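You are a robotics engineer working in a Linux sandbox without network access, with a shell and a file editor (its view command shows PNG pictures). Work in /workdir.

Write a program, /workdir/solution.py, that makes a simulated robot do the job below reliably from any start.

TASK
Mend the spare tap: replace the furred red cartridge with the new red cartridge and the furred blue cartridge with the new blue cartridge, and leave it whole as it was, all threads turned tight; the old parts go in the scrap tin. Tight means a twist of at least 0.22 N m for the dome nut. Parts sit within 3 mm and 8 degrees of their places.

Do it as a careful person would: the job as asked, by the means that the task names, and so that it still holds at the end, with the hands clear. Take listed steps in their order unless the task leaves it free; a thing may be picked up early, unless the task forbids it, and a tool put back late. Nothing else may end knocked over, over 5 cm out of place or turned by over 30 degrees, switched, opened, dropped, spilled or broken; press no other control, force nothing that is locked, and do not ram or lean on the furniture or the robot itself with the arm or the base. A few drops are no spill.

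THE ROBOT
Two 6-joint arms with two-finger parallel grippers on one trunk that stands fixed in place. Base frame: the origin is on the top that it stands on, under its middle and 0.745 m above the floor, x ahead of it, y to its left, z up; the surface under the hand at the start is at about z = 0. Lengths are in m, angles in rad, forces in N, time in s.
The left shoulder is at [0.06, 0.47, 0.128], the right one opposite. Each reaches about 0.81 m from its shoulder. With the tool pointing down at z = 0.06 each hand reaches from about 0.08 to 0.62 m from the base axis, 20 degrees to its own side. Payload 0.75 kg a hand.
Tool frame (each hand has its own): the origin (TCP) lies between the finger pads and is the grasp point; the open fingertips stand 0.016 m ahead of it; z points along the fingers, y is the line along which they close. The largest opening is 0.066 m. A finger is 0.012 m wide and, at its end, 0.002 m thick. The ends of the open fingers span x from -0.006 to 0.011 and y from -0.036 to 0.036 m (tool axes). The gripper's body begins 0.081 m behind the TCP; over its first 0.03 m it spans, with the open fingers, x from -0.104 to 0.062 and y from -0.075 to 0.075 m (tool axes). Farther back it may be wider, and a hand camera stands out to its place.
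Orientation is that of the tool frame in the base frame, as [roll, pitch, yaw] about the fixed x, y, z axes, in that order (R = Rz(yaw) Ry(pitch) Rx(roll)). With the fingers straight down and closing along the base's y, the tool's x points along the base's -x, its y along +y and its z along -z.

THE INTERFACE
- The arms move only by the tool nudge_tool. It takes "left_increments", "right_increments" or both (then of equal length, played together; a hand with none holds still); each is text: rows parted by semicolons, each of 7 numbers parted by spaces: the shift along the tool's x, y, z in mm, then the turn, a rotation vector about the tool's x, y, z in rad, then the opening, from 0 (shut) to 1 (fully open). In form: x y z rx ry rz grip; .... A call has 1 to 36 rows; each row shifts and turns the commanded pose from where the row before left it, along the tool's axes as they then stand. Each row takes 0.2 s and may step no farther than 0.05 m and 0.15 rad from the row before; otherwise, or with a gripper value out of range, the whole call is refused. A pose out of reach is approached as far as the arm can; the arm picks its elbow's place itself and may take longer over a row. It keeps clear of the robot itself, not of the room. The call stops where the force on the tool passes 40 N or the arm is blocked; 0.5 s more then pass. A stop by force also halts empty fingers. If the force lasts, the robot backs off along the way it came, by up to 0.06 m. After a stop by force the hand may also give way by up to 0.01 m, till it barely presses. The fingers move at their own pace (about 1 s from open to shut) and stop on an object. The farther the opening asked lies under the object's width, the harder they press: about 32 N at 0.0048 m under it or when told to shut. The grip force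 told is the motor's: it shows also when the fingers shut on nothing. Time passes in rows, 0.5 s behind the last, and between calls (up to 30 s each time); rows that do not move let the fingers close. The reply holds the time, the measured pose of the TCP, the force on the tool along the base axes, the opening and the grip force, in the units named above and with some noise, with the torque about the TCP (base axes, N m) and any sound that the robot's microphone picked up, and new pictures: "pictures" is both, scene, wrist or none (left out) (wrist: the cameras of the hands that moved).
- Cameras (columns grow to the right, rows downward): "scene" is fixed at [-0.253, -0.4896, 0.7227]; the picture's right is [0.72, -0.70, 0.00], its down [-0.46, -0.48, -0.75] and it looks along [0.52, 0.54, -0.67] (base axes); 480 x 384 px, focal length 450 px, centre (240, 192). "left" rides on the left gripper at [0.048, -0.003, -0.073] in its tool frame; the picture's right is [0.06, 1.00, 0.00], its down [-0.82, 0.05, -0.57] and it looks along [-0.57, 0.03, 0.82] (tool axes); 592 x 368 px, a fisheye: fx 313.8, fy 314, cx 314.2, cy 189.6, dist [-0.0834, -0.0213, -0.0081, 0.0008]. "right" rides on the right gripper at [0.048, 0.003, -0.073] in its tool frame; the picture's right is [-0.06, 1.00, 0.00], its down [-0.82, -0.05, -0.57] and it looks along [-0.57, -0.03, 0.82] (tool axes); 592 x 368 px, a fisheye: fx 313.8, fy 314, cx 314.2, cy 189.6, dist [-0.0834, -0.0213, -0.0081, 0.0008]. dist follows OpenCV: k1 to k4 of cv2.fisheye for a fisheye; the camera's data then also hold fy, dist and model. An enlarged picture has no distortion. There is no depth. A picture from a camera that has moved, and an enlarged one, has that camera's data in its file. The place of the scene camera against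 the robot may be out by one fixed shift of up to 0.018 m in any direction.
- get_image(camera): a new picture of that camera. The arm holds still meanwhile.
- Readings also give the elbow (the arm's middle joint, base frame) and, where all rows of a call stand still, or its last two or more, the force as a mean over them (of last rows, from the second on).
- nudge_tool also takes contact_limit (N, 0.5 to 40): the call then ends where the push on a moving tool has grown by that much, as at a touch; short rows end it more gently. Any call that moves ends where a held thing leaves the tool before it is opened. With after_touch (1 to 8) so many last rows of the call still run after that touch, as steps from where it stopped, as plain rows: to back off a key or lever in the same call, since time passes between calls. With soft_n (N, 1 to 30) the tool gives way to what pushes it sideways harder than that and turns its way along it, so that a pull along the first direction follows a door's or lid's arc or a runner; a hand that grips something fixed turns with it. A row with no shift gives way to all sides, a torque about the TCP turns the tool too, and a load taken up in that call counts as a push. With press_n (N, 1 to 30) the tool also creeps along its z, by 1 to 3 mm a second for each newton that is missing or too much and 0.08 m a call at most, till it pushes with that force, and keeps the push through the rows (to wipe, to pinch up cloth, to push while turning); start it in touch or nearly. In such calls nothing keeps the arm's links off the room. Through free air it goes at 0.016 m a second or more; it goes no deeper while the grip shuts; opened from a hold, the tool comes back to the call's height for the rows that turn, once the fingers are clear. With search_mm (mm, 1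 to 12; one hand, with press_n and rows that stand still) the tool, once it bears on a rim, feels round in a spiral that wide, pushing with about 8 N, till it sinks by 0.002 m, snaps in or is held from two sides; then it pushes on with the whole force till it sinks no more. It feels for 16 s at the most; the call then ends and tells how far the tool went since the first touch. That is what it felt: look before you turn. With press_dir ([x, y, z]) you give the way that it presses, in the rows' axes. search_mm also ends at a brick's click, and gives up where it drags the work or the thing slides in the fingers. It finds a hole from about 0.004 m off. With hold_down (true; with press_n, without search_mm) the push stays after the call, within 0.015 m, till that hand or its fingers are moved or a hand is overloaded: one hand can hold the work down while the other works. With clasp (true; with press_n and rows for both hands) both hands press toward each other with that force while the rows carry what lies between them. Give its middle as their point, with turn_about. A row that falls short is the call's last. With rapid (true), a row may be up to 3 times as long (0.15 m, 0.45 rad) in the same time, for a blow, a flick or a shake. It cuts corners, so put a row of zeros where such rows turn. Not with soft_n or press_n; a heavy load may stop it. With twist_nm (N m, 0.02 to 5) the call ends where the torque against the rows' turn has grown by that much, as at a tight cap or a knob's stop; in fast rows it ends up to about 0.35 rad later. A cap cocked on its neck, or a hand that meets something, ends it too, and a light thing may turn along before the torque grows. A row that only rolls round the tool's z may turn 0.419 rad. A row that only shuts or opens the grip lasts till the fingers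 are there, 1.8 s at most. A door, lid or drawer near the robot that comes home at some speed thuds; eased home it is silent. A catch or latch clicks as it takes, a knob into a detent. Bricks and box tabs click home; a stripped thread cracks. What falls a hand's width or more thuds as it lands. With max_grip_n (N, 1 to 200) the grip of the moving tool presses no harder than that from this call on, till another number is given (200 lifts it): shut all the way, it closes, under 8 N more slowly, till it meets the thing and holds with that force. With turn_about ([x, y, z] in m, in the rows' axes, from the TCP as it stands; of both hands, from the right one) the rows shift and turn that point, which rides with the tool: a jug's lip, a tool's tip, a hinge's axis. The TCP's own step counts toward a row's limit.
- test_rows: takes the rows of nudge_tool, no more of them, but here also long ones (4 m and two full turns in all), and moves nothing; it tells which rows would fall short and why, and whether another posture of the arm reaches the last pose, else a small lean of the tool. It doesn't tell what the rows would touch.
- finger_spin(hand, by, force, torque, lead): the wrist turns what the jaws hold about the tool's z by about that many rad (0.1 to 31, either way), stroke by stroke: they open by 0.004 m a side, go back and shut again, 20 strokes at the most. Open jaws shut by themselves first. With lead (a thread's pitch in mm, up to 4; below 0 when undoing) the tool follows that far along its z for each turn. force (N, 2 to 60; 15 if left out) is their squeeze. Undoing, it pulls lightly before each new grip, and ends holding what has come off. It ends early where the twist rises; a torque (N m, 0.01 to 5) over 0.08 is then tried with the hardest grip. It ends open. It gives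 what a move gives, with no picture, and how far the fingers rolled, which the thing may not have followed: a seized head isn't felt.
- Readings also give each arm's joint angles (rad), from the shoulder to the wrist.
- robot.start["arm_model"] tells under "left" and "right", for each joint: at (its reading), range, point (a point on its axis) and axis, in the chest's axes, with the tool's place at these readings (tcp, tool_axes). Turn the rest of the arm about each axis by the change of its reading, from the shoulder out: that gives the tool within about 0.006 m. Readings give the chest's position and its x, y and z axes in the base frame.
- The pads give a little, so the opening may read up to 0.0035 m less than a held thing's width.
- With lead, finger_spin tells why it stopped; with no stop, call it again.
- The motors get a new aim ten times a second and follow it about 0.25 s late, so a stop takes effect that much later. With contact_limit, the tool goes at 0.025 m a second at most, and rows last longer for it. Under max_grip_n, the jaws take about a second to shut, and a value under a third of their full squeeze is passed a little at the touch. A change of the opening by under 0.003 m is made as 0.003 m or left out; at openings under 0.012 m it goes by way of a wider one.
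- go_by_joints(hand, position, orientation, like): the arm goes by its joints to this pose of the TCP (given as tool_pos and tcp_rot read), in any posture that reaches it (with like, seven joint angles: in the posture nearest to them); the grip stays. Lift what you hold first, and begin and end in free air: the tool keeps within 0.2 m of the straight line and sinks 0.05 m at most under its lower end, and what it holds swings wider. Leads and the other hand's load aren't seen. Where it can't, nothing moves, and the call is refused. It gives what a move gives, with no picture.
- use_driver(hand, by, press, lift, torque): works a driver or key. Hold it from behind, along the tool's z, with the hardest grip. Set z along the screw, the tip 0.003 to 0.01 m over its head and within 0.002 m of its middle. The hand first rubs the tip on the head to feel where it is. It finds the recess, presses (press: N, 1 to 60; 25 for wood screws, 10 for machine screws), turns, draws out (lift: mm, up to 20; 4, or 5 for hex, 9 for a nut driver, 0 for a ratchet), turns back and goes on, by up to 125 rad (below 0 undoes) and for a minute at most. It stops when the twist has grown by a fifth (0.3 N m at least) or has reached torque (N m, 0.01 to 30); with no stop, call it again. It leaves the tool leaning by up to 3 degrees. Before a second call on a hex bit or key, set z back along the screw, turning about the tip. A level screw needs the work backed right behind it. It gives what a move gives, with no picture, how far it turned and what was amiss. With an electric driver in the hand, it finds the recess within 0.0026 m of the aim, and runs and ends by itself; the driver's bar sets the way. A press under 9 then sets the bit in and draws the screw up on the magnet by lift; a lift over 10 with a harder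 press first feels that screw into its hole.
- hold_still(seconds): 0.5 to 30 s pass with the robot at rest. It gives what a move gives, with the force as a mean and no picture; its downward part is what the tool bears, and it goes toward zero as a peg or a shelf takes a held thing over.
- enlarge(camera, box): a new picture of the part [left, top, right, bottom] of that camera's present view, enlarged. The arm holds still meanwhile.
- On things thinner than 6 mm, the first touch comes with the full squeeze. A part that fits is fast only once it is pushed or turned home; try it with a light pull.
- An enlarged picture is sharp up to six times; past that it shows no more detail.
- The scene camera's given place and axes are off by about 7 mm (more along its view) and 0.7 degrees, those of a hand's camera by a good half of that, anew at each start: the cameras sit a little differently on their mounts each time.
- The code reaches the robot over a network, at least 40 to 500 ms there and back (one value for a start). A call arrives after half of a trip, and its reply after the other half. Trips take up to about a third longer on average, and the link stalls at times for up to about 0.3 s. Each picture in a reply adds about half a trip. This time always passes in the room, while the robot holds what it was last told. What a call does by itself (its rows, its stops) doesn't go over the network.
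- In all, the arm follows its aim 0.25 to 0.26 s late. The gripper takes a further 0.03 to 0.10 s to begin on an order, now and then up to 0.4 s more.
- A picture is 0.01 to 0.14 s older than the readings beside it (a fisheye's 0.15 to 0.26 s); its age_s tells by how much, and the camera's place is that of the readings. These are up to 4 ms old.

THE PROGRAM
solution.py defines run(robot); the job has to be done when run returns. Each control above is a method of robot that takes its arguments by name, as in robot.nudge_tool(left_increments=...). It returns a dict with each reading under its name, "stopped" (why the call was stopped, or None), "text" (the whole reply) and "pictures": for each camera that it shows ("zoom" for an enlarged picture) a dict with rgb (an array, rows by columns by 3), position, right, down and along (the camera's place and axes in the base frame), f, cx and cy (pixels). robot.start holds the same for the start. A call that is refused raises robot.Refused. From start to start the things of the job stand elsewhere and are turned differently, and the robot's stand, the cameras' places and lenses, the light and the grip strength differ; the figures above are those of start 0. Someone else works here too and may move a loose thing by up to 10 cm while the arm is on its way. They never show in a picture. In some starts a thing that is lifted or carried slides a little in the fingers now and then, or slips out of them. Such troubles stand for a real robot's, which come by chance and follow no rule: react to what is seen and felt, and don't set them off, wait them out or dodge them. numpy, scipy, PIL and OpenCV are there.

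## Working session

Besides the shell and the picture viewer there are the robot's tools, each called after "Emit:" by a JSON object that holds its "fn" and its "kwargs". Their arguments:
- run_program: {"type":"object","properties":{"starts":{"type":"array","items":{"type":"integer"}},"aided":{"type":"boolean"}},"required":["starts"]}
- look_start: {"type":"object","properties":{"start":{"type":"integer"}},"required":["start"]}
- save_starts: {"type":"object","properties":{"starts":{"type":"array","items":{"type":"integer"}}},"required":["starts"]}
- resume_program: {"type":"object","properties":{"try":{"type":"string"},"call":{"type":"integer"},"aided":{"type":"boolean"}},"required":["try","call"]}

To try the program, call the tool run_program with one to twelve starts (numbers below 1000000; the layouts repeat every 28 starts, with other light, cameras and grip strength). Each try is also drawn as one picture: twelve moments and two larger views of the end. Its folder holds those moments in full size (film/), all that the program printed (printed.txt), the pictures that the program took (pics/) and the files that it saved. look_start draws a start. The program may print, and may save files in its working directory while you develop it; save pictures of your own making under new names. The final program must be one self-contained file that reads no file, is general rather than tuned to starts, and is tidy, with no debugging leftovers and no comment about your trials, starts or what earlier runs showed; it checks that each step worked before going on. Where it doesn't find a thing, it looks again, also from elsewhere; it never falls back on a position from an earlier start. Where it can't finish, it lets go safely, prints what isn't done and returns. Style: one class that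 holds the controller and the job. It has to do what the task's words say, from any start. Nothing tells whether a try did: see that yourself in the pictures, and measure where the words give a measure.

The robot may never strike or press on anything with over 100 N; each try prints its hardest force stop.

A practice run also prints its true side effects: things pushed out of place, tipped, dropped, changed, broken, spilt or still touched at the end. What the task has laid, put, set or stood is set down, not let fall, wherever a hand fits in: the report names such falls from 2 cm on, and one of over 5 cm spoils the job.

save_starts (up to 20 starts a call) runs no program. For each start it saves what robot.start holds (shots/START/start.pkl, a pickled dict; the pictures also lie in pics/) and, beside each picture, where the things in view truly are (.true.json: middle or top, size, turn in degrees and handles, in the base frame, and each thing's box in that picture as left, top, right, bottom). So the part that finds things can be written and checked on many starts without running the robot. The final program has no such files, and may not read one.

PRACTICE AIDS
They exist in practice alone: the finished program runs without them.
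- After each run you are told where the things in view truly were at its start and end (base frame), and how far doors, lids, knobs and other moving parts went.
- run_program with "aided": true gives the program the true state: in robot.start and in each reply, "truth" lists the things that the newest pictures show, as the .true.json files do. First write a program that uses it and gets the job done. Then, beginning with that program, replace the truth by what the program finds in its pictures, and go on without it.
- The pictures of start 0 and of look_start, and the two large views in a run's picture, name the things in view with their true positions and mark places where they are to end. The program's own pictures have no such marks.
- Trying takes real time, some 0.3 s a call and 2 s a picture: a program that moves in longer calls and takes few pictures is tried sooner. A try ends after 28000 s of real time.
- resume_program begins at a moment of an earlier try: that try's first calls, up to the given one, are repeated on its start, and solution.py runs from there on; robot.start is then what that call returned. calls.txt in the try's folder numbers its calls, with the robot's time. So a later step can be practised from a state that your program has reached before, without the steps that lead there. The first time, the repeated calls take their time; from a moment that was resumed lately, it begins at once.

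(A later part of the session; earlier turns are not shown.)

```bash
cd /workdir && ls && wc -l src/* dev/* && cat mk.sh && cat src/00_head.py src/10_motion.py
```

```text
__pycache__
dev
mk.sh
pics
runs
shots
solution.py
src
start0
tmp
  145 src/00_head.py
  255 src/10_motion.py
   78 src/15_plan.py
  168 src/20_calib.py
   64 src/25_survey.py
   46 dev/dbg.py
   26 dev/e1.py
   30 dev/e10.py
   19 dev/e11.py
   33 dev/e12.py
   25 dev/e13.py
   22 dev/e2.py
   29 dev/e3.py
   23 dev/e4.py
   20 dev/e5.py
   25 dev/e6.py
   19 dev/e7.py
   21 dev/e8.py
   27 dev/e9.py
   87 dev/lib.py
  141 dev/vis.py
 1303 total
#!/bin/bash
# build solution.py from the parts plus dev files
cd /workdir; cat src/[0-8]*.py "$@" > solution.py; python3 -m py_compile solution.py
"""Mend the spare tap: swap both furred cartridges for new ones and put the tap together again.

All places are in the tap's frame: its origin lies on the table midway between the two valves,
x points away from the spout's mouth, y towards the hot valve and z up.
"""
from itertools import product
from types import SimpleNamespace

import cv2
import numpy as np
from scipy.ndimage import gaussian_filter1d, map_coordinates
from scipy.optimize import least_squares
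from scipy.spatial.transform import Rotation

# The robot.
JOINTS = [0, 1, 3, 4, 5, 6]
FULL_GAP = 0.066
# How far each of an arm's errors (see make_arm) may be expected to lie from its first guess.
ERROR_SPREAD = np.array([0.01] * 3 + [0.04] * 3 + [0.005] * 3 + [0.008] * 3 + [0.02, 0.02, 0.004, 0.05])
# Corners of a finger's outline in the tool frame, y counted outwards from its pad.
FINGER = np.array([[0.0135, 0.0148, -0.0100], [0.00965, 0.0, 0.0155],
                   [-0.0005, -0.0002, 0.0155], [-0.0179, 0.0047, -0.0300]])

# How stiffly the joints follow their aim, in N m per rad.
STIFFNESS = np.array([220, 220, 220, 40, 40, 20])

# The tap, the slab under it and the green of the board under that.
BOARD_Z, SLAB_Z = 0.009, 0.0365
SLAB = (-0.060, 0.060, -0.135, 0.135)
BOARD = (-0.1662, 0.1058, -0.296, 0.296)
VALVE_Y = 0.09
CAP_Z, CAP_RADIUS = 0.139, 0.0099
TRAVEL_Z = 0.23
UP = np.array([0.0, 0.0, 1.0])


class Trouble(Exception):
    """A step has failed in a way that the job cannot get past."""


def turn(vector):
    return Rotation.from_rotvec(vector).as_matrix()


def turn_of(matrix):
    return Rotation.from_matrix(matrix).as_rotvec()


def unit(vector):
    vector = np.asarray(vector, float)
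    return vector / (np.linalg.norm(vector, axis=-1, keepdims=True) + 1e-12)


def wrap(angle, period=360.0):
    return (angle + period / 2) % period - period / 2


def heading(vector):
    return np.degrees(np.arctan2(vector[1], vector[0]))


def upright(yaw):
    return turn(np.radians(yaw) * UP)


def downward(yaw, lean=0.0):
    """The tool pointing down, its camera looking along `yaw`; `lean` swings the tips that way."""
    return upright(yaw) @ turn([0, np.radians(180 - lean), 0])


def lattice(*axes):
    return np.array(list(product(*axes)), float)


def block(middle, half, rounding=0.0, axes=np.eye(3)):
    """An obstacle: a box grown all round by `rounding`."""
    return np.asarray(middle, float), axes, np.asarray(half, float), rounding


def hand_outline(gap):
    """Points all over the hand in the tool frame, and the room that each of them can do without."""
    finger = np.vstack([lattice(x, (gap / 2, gap / 2 + y), [z]) for x, y, z in (
        ((-0.001, 0.010), 0.003, 0.0155), ((-0.005, 0.012), 0.009, 0.003), ((-0.010, 0.014), 0.016, -0.010),
        ((-0.016, 0.018), 0.025, -0.023), ((-0.022, 0.022), 0.034, -0.036), ((-0.035, 0, 0.03), 0.036, -0.055))])
    points = np.vstack([finger, finger * [1, -1, 1],
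                        lattice((-0.035, 0, 0.035), np.linspace(-0.075, 0.075, 7), (-0.081, -0.111)),
                        lattice((0.045, 0.062), (-0.012, 0.012), (-0.078, -0.095)),
                        lattice((-0.07, -0.108), (-0.025, 0, 0.025), (-0.1, -0.125, -0.15)),
                        lattice((-0.035, 0.035), (-0.035, 0.035), (-0.15, -0.19, -0.23))])
    return points, np.clip(0.005 + 0.2 * points[:, 2], 0, 0.0065)


def project(lens, points):
    """Pixels of points given in a camera's own axes."""
    x, y, z = np.moveaxis(points, -1, 0)
    if "dist" in lens:
        off_axis = np.hypot(x, y) + 1e-12
        angle = np.arctan2(off_axis, z)
        scale = angle * np.polyval([*lens["dist"][::-1], 1], np.minimum(angle, 1.3) ** 2) / off_axis
    else:
        scale = 1 / np.maximum(z, 1e-4)
    return np.stack([lens["f"] * scale * x + lens["cx"],
                     lens.get("fy", lens["f"]) * scale * y + lens["cy"]], -1)


def sight_lines(lens, pixels):
    """Directions of pixels in a camera's own axes."""
    pixels = np.asarray(pixels, float)
    x = (pixels[..., 0] - lens["cx"]) / lens["f"]
    y = (pixels[..., 1] - lens["cy"]) / lens.get("fy", lens["f"])
    if "dist" not in lens:
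        return unit(np.stack([x, y, np.ones_like(x)], -1))
    radius = np.hypot(x, y) + 1e-12
    table = np.linspace(0, 1.3, 400)
    angle = np.interp(radius, table * np.polyval([*lens["dist"][::-1], 1], table ** 2), table)
    return np.stack([np.sin(angle) * x / radius, np.sin(angle) * y / radius, np.cos(angle)], -1)


def sample(image, pixels, order=1):
    return map_coordinates(image, [pixels[..., 1], pixels[..., 0]], order=order, cval=0)


def find_edges(image, usable, pixels, normals, reach):
    """Where `image` rises most steeply along each normal: the places and the steepness."""
    steps = np.arange(-reach - 4, reach + 4.01, 0.5)
    line = pixels[:, None] + steps[None, :, None] * normals[:, None]
    along = (normals[:, ::-1] * [1.5, -1.5])[:, None]
    profile = sum(sample(image, line + k * along) for k in (-1, 0, 1)) / 3
    slope = 2 * gaussian_filter1d(profile, 2.4, axis=1, order=1)
    slope[sample(usable, line, 0) == 0] = 0
    slope[:, :8] = slope[:, -8:] = 0
    rows, best = np.arange(len(pixels)), np.clip(slope.argmax(1), 1, len(steps) - 2)
    before, peak, after = slope[rows, best - 1], slope[rows, best], slope[rows, best + 1]
    offset = steps[best] + 0.25 * np.clip((before - after) / (before - 2 * peak + after - 1e-9), -2, 2)
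    return pixels + offset[:, None] * normals, np.where((before > 0) & (after > 0), peak, 0)


def edge_normals(to_pixels, points, tangents, outwards):
    """Pixels of points on an edge, and the edge's normals there that point to the `outwards` side."""
    pixels = to_pixels(points)
    normals = unit(to_pixels(points + 1e-4 * tangents) - pixels)[:, ::-1] * [-1, 1]
    side = ((to_pixels(points + 1e-4 * outwards) - pixels) * normals).sum(1)
    return pixels, normals * np.sign(side)[:, None]


class TapMender:
    """Controls both arms, finds the things with the hand cameras and does the job."""

    def __init__(self, robot):
        self.robot = robot
        self.left, self.right = self.arms = [self.make_arm("left", 1), self.make_arm("right", -1)]
        self.read(robot.start)
        self.parts, self.tin, self.leaflet = [], None, None

    # ------------------------------------------------------------------ kinematics

    def make_arm(self, name, side):
        start = self.robot.start
        model, picture = start["arm_model"][name], start["pictures"][name]
        chest, axes = np.array(start["chest position"]), np.array(start["chest axes"])
        tool = Rotation.from_euler("xyz", start[name + "_tcp_rot"]).as_matrix()
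        shoulder, elbow, wrist = np.array(model["point"])[[1, 3, 5]]
        return SimpleNamespace(
            name=name, side=side, colour="red" if side > 0 else "blue", grip=1.0, load=None, aside=False,
            span=np.linalg.norm(elbow - shoulder) + np.linalg.norm(wrist - elbow),
            hand_length=np.linalg.norm(model["tcp"] - wrist),
            at=np.array(model["at"])[JOINTS], limits=np.array(model["range"])[JOINTS],
            points=np.array(model["point"])[JOINTS] @ axes + chest,
            axes=unit(np.array(model["axis"])[JOINTS] @ axes),
            tcp=np.array(model["tcp"]) @ axes + chest,
            tool=turn(turn_of((np.array(model["tool_axes"]) @ axes).T)),
            camera_place=tool.T @ (picture["position"] - np.array(start[name + "_tool_pos"])),
            camera_axes=tool.T @ self.picture_axes(picture), lens=picture,
            # Joint offsets (6), shift and turn of the camera (3 + 3), the tap's origin and yaw (3 + 1).
            errors=np.zeros(16), expected=np.zeros(16), outlines=[],
            # Half of each joint's dead band, and where the command stands within it.
            play=np.radians([0.22, 0.8, 0.33, 0.22, 0.35, 0.35]), slack=np.zeros(6))

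    @staticmethod
    def picture_axes(picture):
        return turn(turn_of(np.c_[picture["right"], picture["down"], picture["along"]]))

    @staticmethod
    def forward(arm, joints):
        """The tool's place, axes and Jacobian in the base frame."""
        rotation, shift, axes, points = np.eye(3), np.zeros(3), [], []
        for axis, point, step in zip(arm.axes, arm.points, turn(arm.axes * (joints - arm.at)[:, None])):
            axes.append(rotation @ axis)
            points.append(rotation @ point + shift)
            shift = shift + rotation @ (point - step @ point)
            rotation = rotation @ step
        place = rotation @ arm.tcp + shift
        return place, rotation @ arm.tool, np.c_[np.cross(axes, place - np.array(points)), axes].T

    def inverse(self, arm, place, axes, joints):
        """The joints next to the given ones that reach a pose in the base frame, or None."""
        for _ in range(40):
            now, now_axes, jacobian = self.forward(arm, joints)
            error = np.r_[place - now, turn_of(axes @ now_axes.T)]
            if np.abs(error).max() < 1e-5:
                return joints
            step = np.linalg.solve(jacobian.T @ jacobian + 1e-6 * np.eye(6), jacobian.T @ error)
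            joints = joints + step / max(1, np.abs(step).max() / 0.4)
        return None

    def pose(self, arm, joints=None, errors=None):
        """The tool's true place and axes in the tap's frame."""
        errors = arm.errors if errors is None else errors
        place, axes, _ = self.forward(arm, (arm.joints if joints is None else joints) + errors[:6])
        back = turn(-errors[15] * UP)
        return back @ (place - errors[12:15]), back @ axes

    @staticmethod
    def in_tap_frame(arm, point):
        return (point - arm.errors[12:15]) @ turn(arm.errors[15] * UP)

    def stretch(self, arm, place, axes):
        """The share of the arm's full length that poses call for."""
        wrist = place - arm.hand_length * axes[..., 2]
        return np.linalg.norm(wrist - self.in_tap_frame(arm, arm.points[1]), axis=-1) / arm.span

    def within_reach(self, arm, place, axes):
        """A pose, its tips swung outwards as far as the arm needs to reach the place."""
        place = np.asarray(place, float)
        hinge = unit(np.cross(place - self.in_tap_frame(arm, arm.points[1]), UP))
        for lean in np.radians(np.arange(0, 60, 3)):
            leaned = turn(lean * hinge) @ axes
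            if self.stretch(arm, place, leaned) < 0.98:
                break
        return place, leaned

    def solve(self, arm, place, axes, near=None):
        """The joint readings at which the tool has a pose in the tap's frame, or None."""
        if self.stretch(arm, place, axes) > 1:
            return None
        out = turn(arm.errors[15] * UP)
        place, axes = out @ place + arm.errors[12:15], out @ axes
        if near is None:
            waist = arm.at[0] + np.radians(heading(place - arm.points[0]) - heading(arm.tcp - arm.points[0]))
            near = np.array([waist, 0, 1.2, 0, 1.5, waist - np.radians(heading(-axes[:, 0]))])
        joints = self.inverse(arm, place, axes, near + arm.errors[:6])
        if joints is None:
            return None
        joints = joints - arm.errors[:6]
        joints[5] = wrap(joints[5], 2 * np.pi)
        margin = np.array([0.1, 0.1, 0.25, 0.1, 0.1, 0.15])
        inside = (joints > arm.limits[:, 0] + margin) & (joints < arm.limits[:, 1] - margin)
        return joints if inside.all() else None

    def mount(self, arm, errors=None):
        """The camera's true place and axes in the tool frame."""
        errors = arm.errors if errors is None else errors
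        return arm.camera_place + errors[6:9], turn(errors[9:12]) @ arm.camera_axes

    # ------------------------------------------------------------------ motion

    def read(self, reply):
        self.reply = reply
        for arm in self.arms:
            name = arm.name
            if name + "_tool_pos" not in reply:
                continue
            coarse = np.array(reply[name + "_joint angles"])[JOINTS]
            axes = Rotation.from_euler("xyz", reply[name + "_tcp_rot"]).as_matrix()
            fine = self.inverse(arm, np.array(reply[name + "_tool_pos"]), axes, coarse)
            arm.joints = coarse if fine is None or np.abs(fine - coarse).max() > 0.02 else fine
            arm.gap, arm.squeeze = reply[name + "_finger_gap"], reply[name + "_grasp_force"]
            arm.force, arm.moment = np.array(reply[name + "_force"]), np.array(reply[name + "_moment"])
        return reply

    def send(self, arm, rows, **options):
        """Plays rows of shift (m) and turn; returns why the arm was stopped, or None."""
        for first in range(0, len(rows), 36):
            text = ";".join(" ".join(f"{v:.5f}" for v in (*np.multiply(row[:3], 1000), *row[3:], arm.grip))
                            for row in rows[first:first + 36])
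            reply = self.read(self.robot.nudge_tool(**{arm.name + "_increments": text}, **options))
            if reply["stopped"]:
                arm.slack = np.zeros(6)
                return reply["stopped"]
        return None

    def follow(self, arm, path, rest=0, dead=0.0, slow=1, touching=False, **options):
        """Leads the joints along a path, taking up each one's dead band wherever it reverses."""
        before, slack = arm.joints, np.clip(arm.slack, -arm.play, arm.play)
        commands, last = [before + arm.slack], before
        for joints in path:
            moving = np.abs(joints - last) > np.maximum(dead, 1e-4)
            slack = np.where(moving, np.sign(joints - last) * arm.play, slack)
            last = np.where(moving, joints, last)
            commands.append(last + slack)
        rows = []
        for start, end in zip(commands, commands[1:]):
            place, axes, _ = self.forward(arm, start)
            next_place, next_axes, _ = self.forward(arm, end)
            shift, spin = axes.T @ (next_place - place), turn_of(axes.T @ next_axes)
            parts = int(max(np.linalg.norm(shift) / 0.048, np.linalg.norm(spin) / 0.148)) + slow
            rows += [np.r_[turn(spin * i / parts).T @ shift, spin] / parts for i in range(parts)]
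        arm.aside = False
        stopped = self.send(arm, rows + [np.zeros(6)] * rest, **options)
        if not stopped:
            arm.slack = commands[-1] - arm.joints
            if not touching:
                far = np.abs(arm.joints - before) > 3 * arm.play
                arm.slack = np.where(far, slack, np.clip(arm.slack, -arm.play, arm.play))
        return stopped

    def push(self, arm, place, axes, force, slow=4):
        """Aims so far beyond a pose that the soft joints, held there, push upwards with a force."""
        goal = self.solve(arm, place, axes, arm.joints)
        if goal is None:
            raise Trouble(f"the {arm.name} arm cannot reach {np.round(place, 3)}")
        levers = self.forward(arm, goal + arm.errors[:6])[2][2]
        return self.follow(arm, [goal + force * levers / STIFFNESS], rest=1, dead=np.radians(0.03), slow=slow,
                           touching=True)

    def ease(self, arm):
        """Takes a push off without moving."""
        self.follow(arm, [arm.joints], slow=2)

    def line(self, arm, place, axes, step, start=None):
        """Joint readings along the straight line to a pose; the wrist rolls the way it has room."""
        start = arm.joints if start is None else start
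        goal = self.solve(arm, place, axes)
        if goal is None:
            return None
        first, first_axes = self.pose(arm, start)
        spin = turn_of(first_axes.T @ self.pose(arm, np.r_[goal[:5], start[5]])[1])
        roll = goal[5] - start[5]
        count = int(max(np.linalg.norm(place - first) / step,
                        (np.linalg.norm(spin) + abs(roll)) / 0.135)) + 1
        path, joints = [], start
        for i in range(1, count + 1):
            joints = self.solve(arm, first + (place - first) * i / count,
                                first_axes @ turn(spin * i / count), joints)
            if joints is None:
                joints = start + (goal - start) * i / count
            path.append(np.r_[joints[:5], start[5] + roll * i / count])
        return path

    def route(self, arm, poses, step):
        """Joint readings along straight lines through poses, each a place and axes, or None."""
        path = []
        for place, axes in poses:
            part = self.line(arm, np.asarray(place, float), axes, step, path[-1] if path else None)
            if part is None:
                return None
            path += part
        return path

    def move(self, arm, *poses, step=0.03, rest=0):
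        """Moves through poses in free air."""
        path = self.route(arm, poses, step)
        if path is None:
            raise Trouble(f"the {arm.name} arm cannot reach {np.round(poses[-1][0], 3)}")
        stopped = self.follow(arm, path, rest)
        if stopped:
            raise Trouble(f"the {arm.name} arm was stopped: {stopped}")

    def settle(self, arm, place, axes, within=0.0006, point=(0, 0, 0), tries=10):
        """Corrects the pose until a point of the tool is within reach of its aim; returns the miss."""
        aim = place + axes @ point
        for attempt in range(tries + 1):
            now, now_axes = self.pose(arm)
            error, twist = aim - now - now_axes @ point, turn_of(axes @ now_axes.T)
            miss = np.linalg.norm(error * [1, 1, 0.4])
            level = np.linalg.norm(twist) < np.radians(0.8)
            if (level and miss < within * (1 + attempt / tries)) or attempt == tries:
                return miss
            goal = self.solve(arm, place, axes, arm.joints)
            if goal is None:
                raise Trouble(f"the {arm.name} arm cannot reach {np.round(place, 3)}")
            if level:
                # The wrist sticks and slips, so the three big joints take up what it leaves.
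                goal = arm.joints.copy()
                reached = lambda q: (lambda p, r: p + r @ point)(*self.pose(arm, q))
                slopes = np.array([reached(goal + 1e-4 * e) - reached(goal) for e in np.eye(6)[:3]]).T / 1e-4
                goal[:3] += np.linalg.solve(slopes, error)
            self.follow(arm, [arm.joints + (goal - arm.joints) * k for k in (0.5, 0.85, 1.0)], rest=1,
                        dead=np.radians(0.006))

    def measure_play(self, arm):
        """Swings every joint to and fro to learn its dead band."""
        middle, swing = arm.joints, np.radians([1.5, 2.5, 1.5, 1.5, 1.5, 1.5]) * [1, 1, 1, 1, 1, -1]
        guess, ends = arm.play.copy(), []
        for way in (1, -1, 1, -1, 1):
            start, command = arm.joints, arm.joints + arm.slack
            goal = middle + way * swing
            self.follow(arm, [start + (goal - start) * k for k in (0.3, 0.6, 0.8, 0.92, 1.0)], rest=1)
            ends.append(way * (goal + way * guess - command - (arm.joints - start)) / 2)
        arm.play = np.clip(np.mean(ends[1:], 0), 0.3 * guess, 3 * guess)
        arm.slack = np.sign(swing) * arm.play

    def jaws(self, arm, gap, force=200):
        """Opens the fingers to a gap, or shuts them (gap 0) with a force."""
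        arm.grip = min(gap / FULL_GAP, 1.0)
        self.send(arm, [np.zeros(6)], max_grip_n=force)

    def rest(self, seconds=0.5):
        self.read(self.robot.hold_still(seconds=seconds))
```

```bash
cd /workdir && cat src/15_plan.py src/20_calib.py
```

```text
    # ------------------------------------------------------------------ keeping clear

    def obstacles(self, arm, skip=()):
        """Everything that a hand has to keep clear of, but for the things in `skip`."""
        post = self.in_tap_frame(arm, np.zeros(3))
        things = [block((0, 0, -1), (3, 3, 1)), block((-0.03, 0, 0), (0.14, 0.3, BOARD_Z)),
                  block((0, 0, 0), (SLAB[1], SLAB[3], SLAB_Z)), block((0, 0, 0), (0, VALVE_Y, 0.036), 0.027),
                  block((0, 0, 0), (0, 0, 0.13), 0.02), block((-0.065, 0, 0.138), (0.065, 0, 0), 0.013),
                  block((-0.13, 0, 0.12), (0, 0, 0.02), 0.013),
                  block(post, (0, 0, 1), 0.05), block(post, (0.06, 0.06, 0.03)),
                  block(self.in_tap_frame(arm, arm.points[0] * [1, 1, 0]), (0.03, 0.03, 0.12), 0.05)]
        things += [block((0, y, 0.09), (0.012, 0.012, 0.033), 0.017) for y in (VALVE_Y, -VALVE_Y)]
        things += [thing.block for thing in (self.tin, self.leaflet) if thing and thing not in skip]
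        return things + [block(part.place + part.axes @ part.shape.middle, part.shape.half, 0.008, part.axes)
                         for part in self.parts if part.state in ("loose", "scrapped") and part not in skip]

    def room(self, arm, places, axes, points, spare=0.0, skip=()):
        """For each pose and each obstacle, how near the obstacle comes to points that ride on the pose."""
        points = places[:, None] + points @ axes.transpose(0, 2, 1)
        nearest = []
        for middle, frame, half, rounding in self.obstacles(arm, skip):
            outside = np.abs((points - middle) @ frame) - half
            distance = np.linalg.norm(np.maximum(outside, 0), axis=-1) + np.minimum(outside.max(-1), 0)
            nearest.append((distance + spare).min(1) - rounding)
        return np.array(nearest).T

    def awkwardness(self, arm, places, axes, gap, skip=(), lift=0.0):
        """What speaks against each tool pose, and the way up from it; infinite where it will not do."""
        room = np.min([self.room(arm, places + rise * UP, axes, *hand_outline(gap), skip)
                       for rise in np.arange(0, lift + 0.001, 0.025)], 0)
        stretch = self.stretch(arm, places + min(lift, 0.025) * UP, axes)
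        cost = np.exp(-room / 0.012).sum(1) + 10 * np.maximum(stretch - 0.95, 0)
        return np.where((room.min(1) > 0.008) & (stretch < 0.985), cost, np.inf)

    def best_pose(self, arm, places, axes, costs):
        """The index of the cheapest pose that the joints' ranges allow, or None."""
        for i in np.argsort(costs)[:60]:
            if np.isfinite(costs[i]) and self.solve(arm, places[i], axes[i]) is not None:
                return i
        return None

    def travel(self, arm, place, axes):
        """Goes up, across and down to a pose, as low as the things in between allow."""
        for other in self.arms:
            if other is not arm and not other.aside:
                self.step_aside(other)
        self.cross(arm, place, axes)

    def step_aside(self, arm):
        """Takes the hand up and out of the other hand's way."""
        self.cross(arm, np.array([-0.03, 0.34 * arm.side, 0.24]), downward(0))
        arm.aside = True

    def cross(self, arm, place, axes):
        start, start_axes = self.pose(arm)
        points, spare = hand_outline(arm.gap)
        if arm.load:
            corners = arm.load.shape.corners @ arm.load.axes.T + arm.load.place
            points, spare = np.vstack([points, corners]), np.r_[spare, 0 * corners[:, 0]]
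        best = (-np.inf, None)
        for height in max(start[2], place[2]) + np.arange(0, 0.25, 0.02):
            tops = [self.within_reach(arm, np.r_[spot[:2], height], frame) if height > spot[2] else (spot, frame)
                    for spot, frame in ((start, start_axes), (place, axes))]
            rise = self.route(arm, tops[:1], 0.03) if height > start[2] else [arm.joints]
            level = rise and self.line(arm, *tops[1], 0.035, rise[-1])
            drop = level and self.line(arm, place, axes, 0.03, level[-1])
            if drop:
                poses = [self.pose(arm, joints) for joints in rise[-1:] + level]
                room = self.room(arm, *map(np.array, zip(*poses)), points, spare).min()
                best = max(best, (room, rise + level + drop), key=lambda option: option[0])
                if room > 0.02:
                    break
        if best[0] < 0.005:
            raise Trouble(f"the {arm.name} arm has no clear way to {np.round(place, 3)}")
        stopped = self.follow(arm, best[1])
        if stopped:
            raise Trouble(f"the {arm.name} arm was stopped: {stopped}")
    # ------------------------------------------------------------------ pictures

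    def look(self, arm, around=None, radius=0.05, fresh=True):
        """A picture from a hand at rest, enlarged around a place if one is given."""
        if fresh:
            self.rest()
        if around is None:
            picture = self.robot.get_image(camera=arm.name)["pictures"][arm.name]
        else:
            whole = self.view(arm, arm.lens)
            middle = whole.pixels(np.asarray(around))
            half = arm.lens["f"] * radius / np.linalg.norm(around - whole.place)
            size = np.array(arm.lens["rgb"].shape[1::-1])
            half = np.clip(half, 30, size[1] / 2 - 1)
            middle = np.clip(middle, half, size - half)
            box = [int(v) for v in (*(middle - half), *(middle + half))]
            picture = self.robot.enlarge(camera=arm.name, box=box)["pictures"]["zoom"]
        return self.view(arm, picture)

    def view(self, arm, picture, joints=None, errors=None):
        """A hand camera's picture with the camera's true pose in the tap's frame."""
        joints = arm.joints if joints is None else joints
        tool, tool_axes = self.pose(arm, joints, errors)
        place, axes = self.mount(arm, errors)
        place, axes = tool + tool_axes @ place, tool_axes @ axes
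        return SimpleNamespace(arm=arm, picture=picture, joints=joints, gap=arm.gap, place=place, axes=axes,
                               tool=tool, tool_axes=tool_axes,
                               pixels=lambda points: project(picture, (points - place) @ axes))

    @staticmethod
    def unhidden(picture):
        """Mask of the pixels that show neither the black robot nor the rim of the lens."""
        value = cv2.GaussianBlur(picture["rgb"].max(2), (0, 0), 1)
        dark = (value < 0.27 * np.percentile(value, 85)).astype(np.uint8)
        mask = 1 - cv2.dilate(cv2.morphologyEx(dark, cv2.MORPH_OPEN, np.ones((7, 7))), np.ones((9, 9)))
        mask[:4] = mask[-4:] = mask[:, :4] = mask[:, -4:] = 0
        if "dist" in picture:
            rows, columns = np.indices(mask.shape)
            mask[np.hypot(columns - picture["cx"], rows - picture["cy"]) > 0.89 * picture["f"]] = 0
        return mask

    @staticmethod
    def greenness(picture):
        red, green, blue = np.moveaxis(cv2.GaussianBlur(picture["rgb"].astype(np.float32), (0, 0), 0.8), -1, 0)
        return green - 0.92 * red - 1.5 * np.maximum(blue - 1.2 * green, 0)

    @staticmethod
    def tint(picture, colour):
        """How red or how blue each pixel is."""
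        red, green, blue = np.moveaxis(cv2.GaussianBlur(picture["rgb"].astype(np.float32), (0, 0), 0.8), -1, 0)
        return red - 1.5 * green if colour == "red" else blue - 0.7 * red - 0.4 * green

    # ------------------------------------------------------------------ calibration

    def find_board(self, shots):
        """Origin, yaw and score of the tap's frame from (picture, place, axes) in the base frame."""
        cell = 0.005
        x, y = np.meshgrid(np.arange(-0.25, 0.95, cell), np.arange(-0.7, 0.7, cell), indexing="ij")
        floor = np.stack([x, y, np.full_like(x, 0.02)], -1)
        votes = np.zeros(x.shape, np.float32)
        for picture, place, axes in shots:
            red, green, blue = np.moveaxis(cv2.GaussianBlur(picture["rgb"], (0, 0), 1).astype(np.float32), -1, 0)
            vote = np.clip(10 * (green / (red + 1) - 1.05), -1, 1) * self.unhidden(picture)
            points = (floor - place) @ axes
            votes += sample(vote, project(picture, points)) * (points[..., 2] > 0.02)
        votes = np.clip(votes, -1, 1)
        u, v = np.meshgrid(*[np.arange(-76, 77) * cell] * 2, indexing="ij")
        best = (-np.inf, None, None)
        for yaw in np.arange(-44.5, 45, 1.5):
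            a, b, _ = np.moveaxis(np.stack([u, v, 0 * u], -1) @ upright(yaw), -1, 0)
            inside = lambda box, grow=0.0: ((a > box[0] - grow) & (a < box[1] + grow)
                                            & (b > box[2] - grow) & (b < box[3] + grow))
            pattern = (2.0 * (inside(BOARD) & ~inside(SLAB)) - inside(BOARD, 0.04)).astype(np.float32)
            scores = cv2.matchTemplate(votes, pattern, cv2.TM_CCORR) / np.abs(pattern).sum()
            i, j = np.unravel_index(scores.argmax(), scores.shape)
            if scores[i, j] > best[0]:
                best = (scores[i, j], np.array([x[i + 76, j + 76], y[i + 76, j + 76], 0]), yaw)
        return best

    @staticmethod
    def fixture_edges(eye):
        """Points on the outlines of slab and board, their tangents, and the ways to the green."""
        points, tangents, greens = [], [], []
        for box, inwards in ((SLAB, False), (BOARD, True)):
            for k, bound in enumerate(box):
                across, along = np.eye(3)[k // 2], np.eye(3)[1 - k // 2]
                out = across * (1 if k % 2 else -1)
                height = BOARD_Z if inwards or (eye - bound * across) @ out > 0 else SLAB_Z
                spots = np.linspace(*box[2 - k // 2 * 2:4 - k // 2 * 2], 62 // (1 + k // 2))[1:-1]
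                points.append(bound * across + spots[:, None] * along + height * UP)
                tangents += [along] * len(spots)
                greens += [-out if inwards else out] * len(spots)
        return np.vstack(points), np.array(tangents), np.array(greens)

    @staticmethod
    def finger_edges(gap):
        """Points on the outlines of both fingers, their tangents, and the ways to the background."""
        points, tangents, outwards = [], [], []
        corners = FINGER + [0, gap / 2, 0]
        for side in (1, -1):
            for k, (first, last, count, out) in enumerate(((0.2, 0.92, 14, [1, 0, 1]), (0.2, 0.8, 8, [0, -1, 0]),
                                                           (0.08, 0.9, 22, [0, -1, 0]))):
                a, b = corners[k:k + 2] * [1, side, 1]
                points.append(a + np.linspace(first, last, count)[:, None] * (b - a))
                tangents += [unit(b - a)] * count
                outwards += [np.multiply(out, [1, side, 1]) if k else np.array([-1.0, 0, 1])] * count
        return np.vstack(points), np.array(tangents), np.array(outwards, float)

    @staticmethod
    def circle_edges(centre, radius, count=24):
        """Points on a level circle, their tangents, and the ways to its middle."""
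        angles = np.linspace(0, 2 * np.pi, count, endpoint=False)
        out = np.c_[np.cos(angles), np.sin(angles), 0 * angles]
        return centre + radius * out, np.cross(UP, out), -out

    def note_fingers(self, view):
        """Adds the fingers' outlines in a view to what the arm's errors are fitted to."""
        def to_pixels(errors):
            place, axes = self.mount(view.arm, errors)
            return lambda points: project(view.picture, (points - place) @ axes)

        image = cv2.GaussianBlur(view.picture["rgb"].mean(2).astype(np.float32), (0, 0), 0.8)
        view.arm.outlines.append(SimpleNamespace(
            kind="fingers", to_pixels=to_pixels, edges=lambda: self.finger_edges(view.gap), image=image,
            usable=np.ones(image.shape, np.uint8), settled=False))

    def note_tap(self, view, cap=None):
        """Adds the outlines of slab and board in a view, and that of a tap head's coloured cap."""
        def now(errors=None):
            return self.view(view.arm, view.picture, view.joints, errors)

        common = dict(to_pixels=lambda errors: now(errors).pixels, usable=self.unhidden(view.picture),
                      settled=False)
        view.arm.outlines.append(SimpleNamespace(
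            kind="tap", edges=lambda: self.fixture_edges(now().place), image=self.greenness(view.picture), **common))
        if cap:
            centre = np.array([0, VALVE_Y if cap == "red" else -VALVE_Y, CAP_Z])
            view.arm.outlines.append(SimpleNamespace(
                kind="cap", edges=lambda: self.circle_edges(centre, CAP_RADIUS),
                image=self.tint(view.picture, cap), **common))

    def fit_errors(self, arm, reaches):
        """Fits the arm's errors to its outlines; new ones are sought within each reach in turn."""
        def misses(errors, outline):
            return ((outline.to_pixels(errors)(outline.points) - outline.seen) * outline.normals).sum(1)

        for reach in reaches:
            for outline in arm.outlines:
                edges = outline.edges()
                pixels, normals = edge_normals(outline.to_pixels(arm.errors), *edges)
                seen, steepness = find_edges(outline.image, outline.usable, pixels, normals,
                                             min(reach, 5) if outline.settled else reach)
                good = steepness > 1.5
                outline.points, outline.seen, outline.normals = edges[0][good], seen[good], normals[good]
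            scale = max(reach / 5, 0.5)
            for _ in range(4):
                stacked = lambda errors: np.concatenate([misses(errors, o) for o in arm.outlines])
                miss = stacked(arm.errors)
                slopes = np.array([stacked(arm.errors + e) - miss for e in np.diag(ERROR_SPREAD) * 1e-4]).T * 1e4
                weights = 1 / (scale ** 2 + miss ** 2) / 4
                arm.errors = arm.errors - ERROR_SPREAD * np.linalg.solve(
                    (slopes.T * weights) @ slopes + np.eye(16),
                    (slopes.T * weights) @ miss + (arm.errors - arm.expected) / ERROR_SPREAD)
        for outline in arm.outlines:
            miss = np.abs(misses(arm.errors, outline))
            outline.agreeing, outline.share = np.sum(miss < 1.5), np.sum(miss < 1.5) / max(len(miss), 1)
            outline.settled = outline.share > 0.7
```

```bash
cd /workdir && cat src/25_survey.py dev/dbg.py dev/e13.py tmp/off.py tmp/mont.py
```

```text
    def valve(self, arm, height=0.0):
        return np.array([0, VALVE_Y * arm.side, height])

    def blobs(self, view, colour, least=25):
        """Middle, area and mask of each patch of that colour."""
        rgb = cv2.GaussianBlur(view.picture["rgb"], (0, 0), 1)
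        mask = (self.tint(view.picture, colour) > 0.17 * rgb.max(2) + 4).astype(np.uint8)
        count, labels, stats, middles = cv2.connectedComponentsWithStats(mask)
        return [(middles[i], stats[i, 4], labels == i) for i in range(1, count) if stats[i, 4] >= least]

    @staticmethod
    def on_level(view, pixels, height):
        """Where the sight lines of pixels meet a level plane."""
        lines = sight_lines(view.picture, pixels) @ view.axes.T
        return view.place + lines * ((height - view.place[2]) / np.minimum(lines[..., 2:], -1e-3))

    def find_tap(self):
        """Finds the board with the tap roughly, from the pictures at hand or from further ones."""
        pictures = list(self.robot.start["pictures"].values())
        for spot in (None, (0.22, 0.2), (0.16, 0.3), (0.3, 0.15)):
            if spot:
                for arm in self.arms:
                    self.move(arm, ([spot[0], spot[1] * arm.side, 0.32], downward(-60 * arm.side)))
                    pictures.append(self.look(arm).picture)
                pictures.append(self.robot.get_image(camera="scene")["pictures"]["scene"])
            score, origin, yaw = self.find_board([(p, p["position"], self.picture_axes(p)) for p in pictures])
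            if score > (0.2 if spot else 0.33):
                for arm in self.arms:
                    arm.expected[12:] = arm.errors[12:] = [*origin, np.radians(yaw)]
                return
        raise Trouble("the tap was not found")

    def calibrate(self, arm):
        """Learns the arm's errors from its fingers' outlines and from views of its own valve."""
        side, colour = arm.side, arm.colour
        self.travel(arm, np.array([-0.05, 0.3 * side, 0.2]), downward(0, -22))
        for gap in (0.02, FULL_GAP):
            self.jaws(arm, gap)
            tool, axes = self.pose(arm)
            self.note_fingers(self.look(arm, tool, 0.041))
        self.fit_errors(arm, [50, 25, 10, 4])

        self.move(arm, self.within_reach(arm, [0, 0.16 * side, 0.24], downward(-90 * side)))
        view = self.look(arm)
        arm.views = [view]
        cap = self.valve(arm, CAP_Z)
        size = np.pi * (CAP_RADIUS * arm.lens["f"] / np.linalg.norm(cap - view.place)) ** 2
        spots = [self.on_level(view, middle, CAP_Z) - cap for middle, area, _ in self.blobs(view, colour)
                 if 0.55 * size < area < 1.3 * size]
        shift = min(spots, key=np.linalg.norm, default=UP)
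        if np.linalg.norm(shift) < 0.05:
            arm.errors[12:15] += turn(arm.errors[15] * UP) @ shift
        self.note_tap(view, colour)
        self.fit_errors(arm, [24, 20, 14, 8, 4])
        for y, height, yaw in ((0.09, 0.26, 0), (0.09, 0.175, 0), (0.09, 0.175, 80), (0.09, 0.175, -90),
                               (0.09, 0.175, -170), (0.2, 0.125, -100)):
            self.move(arm, self.within_reach(arm, [0, y * side, height], downward(yaw * side)))
            arm.views.append(self.look(arm))
            self.note_tap(arm.views[-1], colour)
            self.fit_errors(arm, [14, 8, 4])
            if yaw == -90:
                self.measure_play(arm)
        self.fit_errors(arm, [4, 3])


import pickle as _pk, builtins as _b
np.set_printoptions(precision=2, suppress=True, linewidth=200)
LOG=open('log.txt','w')
def log(*a):
    LOG.write(' '.join(str(v) for v in a)+'\n'); LOG.flush()
class Dev(TapMender):
    n=0; truth=None
    def read(s,rep):
        if 'time_s' in rep: s.t=rep['time_s']
        return super().read(rep)
    def show(s,a,tag=''):
        p,R=s.pose(a); e=np.degrees(Rotation.from_matrix(R@np.diag([-1.,1,-1])).as_euler('xyz'))
        log(f"{tag:12s} t={s.t:.0f} p={np.round(p*1000,1)} e={np.round(e,1)} F={a.force} Mz={a.moment[2]} gap={a.gap*1000:.1f} gf={a.squeeze}", s.reply['stopped'] or '')
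    def extra(s):
        for l in s.reply['text'].split('\n'):
            if not l.startswith(('left','right','time_s','chest')): log('     |',l)
    def keep(s,v,name):
        cv2.imwrite(name+'.png',v.picture['rgb'][:,:,::-1])
        _pk.dump(dict(picture=v.picture,place=v.place,axes=v.axes,tool=v.tool,tool_axes=v.tool_axes,gap=v.gap,joints=v.joints,arm=v.arm.name,errors=v.arm.errors),open(name+'.pkl','wb'))
        return v
    def origin(s):
        if not hasattr(s,'O'):
            T=s.robot.start.get('truth') or s.robot.get_image(camera='scene').get('truth')
            s.O=np.array([t for t in T if t['name']=='green work board'][0]['centre'])*[1,1,0]+[.03,0,0]
        return s.O
    def scene(s,name,at,rad=0.06,*names):
        c=s.scn; P=np.array(at)+s.origin(); ax=s.picture_axes(c)
        m=project(c,(P-c['position'])@ax); h=max(c['f']*rad/np.linalg.norm(P-c['position']),20)
        m=np.clip(m,h,np.array([480,384])-h)
        rep=s.robot.enlarge(camera='scene',box=[int(v) for v in (*(m-h),*(m+h))])
        cv2.imwrite(name+'.png',rep['pictures']['zoom']['rgb'][:,:,::-1]); s.tell(rep,*names)
    def tell(s,rep,*names):
        for x in rep.get('truth') or []:
            if any(n in x['name'] for n in names): log('     T',x['name'],np.round((np.array(x['centre'])-s.origin())*1000),'yaw',x['yaw'],'tilt',x.get('tilt'),x.get('foot_top_z'),x['size'])
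    def dump(s,name='state.pkl'):
        _pk.dump([{k:getattr(a,k) for k in ('errors','expected','play','slack','grip')} for a in s.arms],open(name,'wb'))
    def truth_of(s,*names,cam='scene'):
        s.tell(s.robot.get_image(camera=cam),*names)
def resume(robot,start_no,path):
    class R:
        def __init__(s): s.start=_pk.load(open(f'/workdir/shots/{start_no}/start.pkl','rb')); s.Refused=robot.Refused
        def __getattr__(s,k): return getattr(robot,k)
    m=Dev(R()); m.scn=m.robot.start['pictures']['scene']; m.origin()
    for a,d in zip(m.arms,_pk.load(open(path,'rb'))): a.__dict__.update(d)
    m.rest(); return m
def run(robot):
    m=Dev(robot); m.scn=robot.start['pictures']['scene']; m.origin()
    T={t['name']:t for t in robot.start['truth']}
    m.find_tap()
    m.leaflet=SimpleNamespace(block=block(np.array([.125,0,0])+turn([0,.61,0])@[.1,0,.2],(.1,.4,.3),0,turn([0,.61,0])))
    for a in m.arms:
        m.calibrate(a)
        log(a.name,m.t,[(o.kind[0],int(o.agreeing),int(o.share*100)) for o in a.outlines]); log(np.degrees(a.errors[:6]),a.errors[6:9]*1000,np.degrees(a.errors[9:12]),(a.errors[12:15]-m.O)*1000,'play',np.degrees(a.play))
        for k,v in enumerate(a.views): m.keep(m.view(a,v.picture,v.joints),f'{a.name}{k}')
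    m.dump()
    T.update({t['name']:t for t in robot.get_image(camera='right')['truth']+robot.get_image(camera='scene')['truth']})
    for name in ('red','blue'):
        if f'new {name} cartridge' not in T: continue
        t=T[f'new {name} cartridge']; C=np.array(t['centre'])-m.O; a=m.left if C[1]+m.O[1]>0 else m.right
        log(name,C*1000,t['yaw'],t['tilt'])
        last=[]
        for k in range(3):
            opts=[(y,l) for y in range(-180,180,15) for l in (0,10,20,30,40)]
            A=np.array([downward(*o) for o in opts]); P=C-A[:,:,2]*.08
            cost=m.awkwardness(a,P,A,.066)+np.array([abs(l-20)/50+sum(np.cos(np.radians(y-q))+1 for q in last) for y,l in opts])
            i=m.best_pose(a,P,A,cost)
            if i is None: log('no pose'); break
            last.append(opts[i][0]); m.travel(a,P[i],A[i]); m.show(a,str(opts[i]))
            m.keep(m.look(a,C,.055),f'{name}{k}')
    _pk.dump((T,m.O),open('truth.pkl','wb'))
import pickle,sys,glob,numpy as np,cv2,json
src=''.join(open(f).read() for f in sorted(glob.glob('/workdir/src/[0-8]*.py')))
exec(src)
np.set_printoptions(precision=2,suppress=True,linewidth=200)
class Rb:
    def __init__(s,n): s.start=pickle.load(open(f'/workdir/shots/{n}/start.pkl','rb'))
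import sys,cv2,numpy as np
# usage: mont.py out cols height files...
out,cols,h=sys.argv[1],int(sys.argv[2]),int(sys.argv[3])
ims=[]
for f in sys.argv[4:]:
    im=cv2.imread(f)
    if im is None: print('missing',f); continue
    s=h/im.shape[0]; im=cv2.resize(im,(int(im.shape[1]*s),h),interpolation=cv2.INTER_AREA if s<1 else cv2.INTER_CUBIC)
    cv2.putText(im,f.split('/')[-1][:-4],(3,13),cv2.FONT_HERSHEY_SIMPLEX,0.45,(0,255,255),1)
    ims.append(im)
w=max(i.shape[1] for i in ims)
ims=[np.pad(i,((0,0),(0,w-i.shape[1]),(0,0))) for i in ims]
while len(ims)%cols: ims.append(np.zeros_like(ims[0]))
cv2.imwrite(out,np.vstack([np.hstack(ims[i:i+cols]) for i in range(0,len(ims),cols)]))
```

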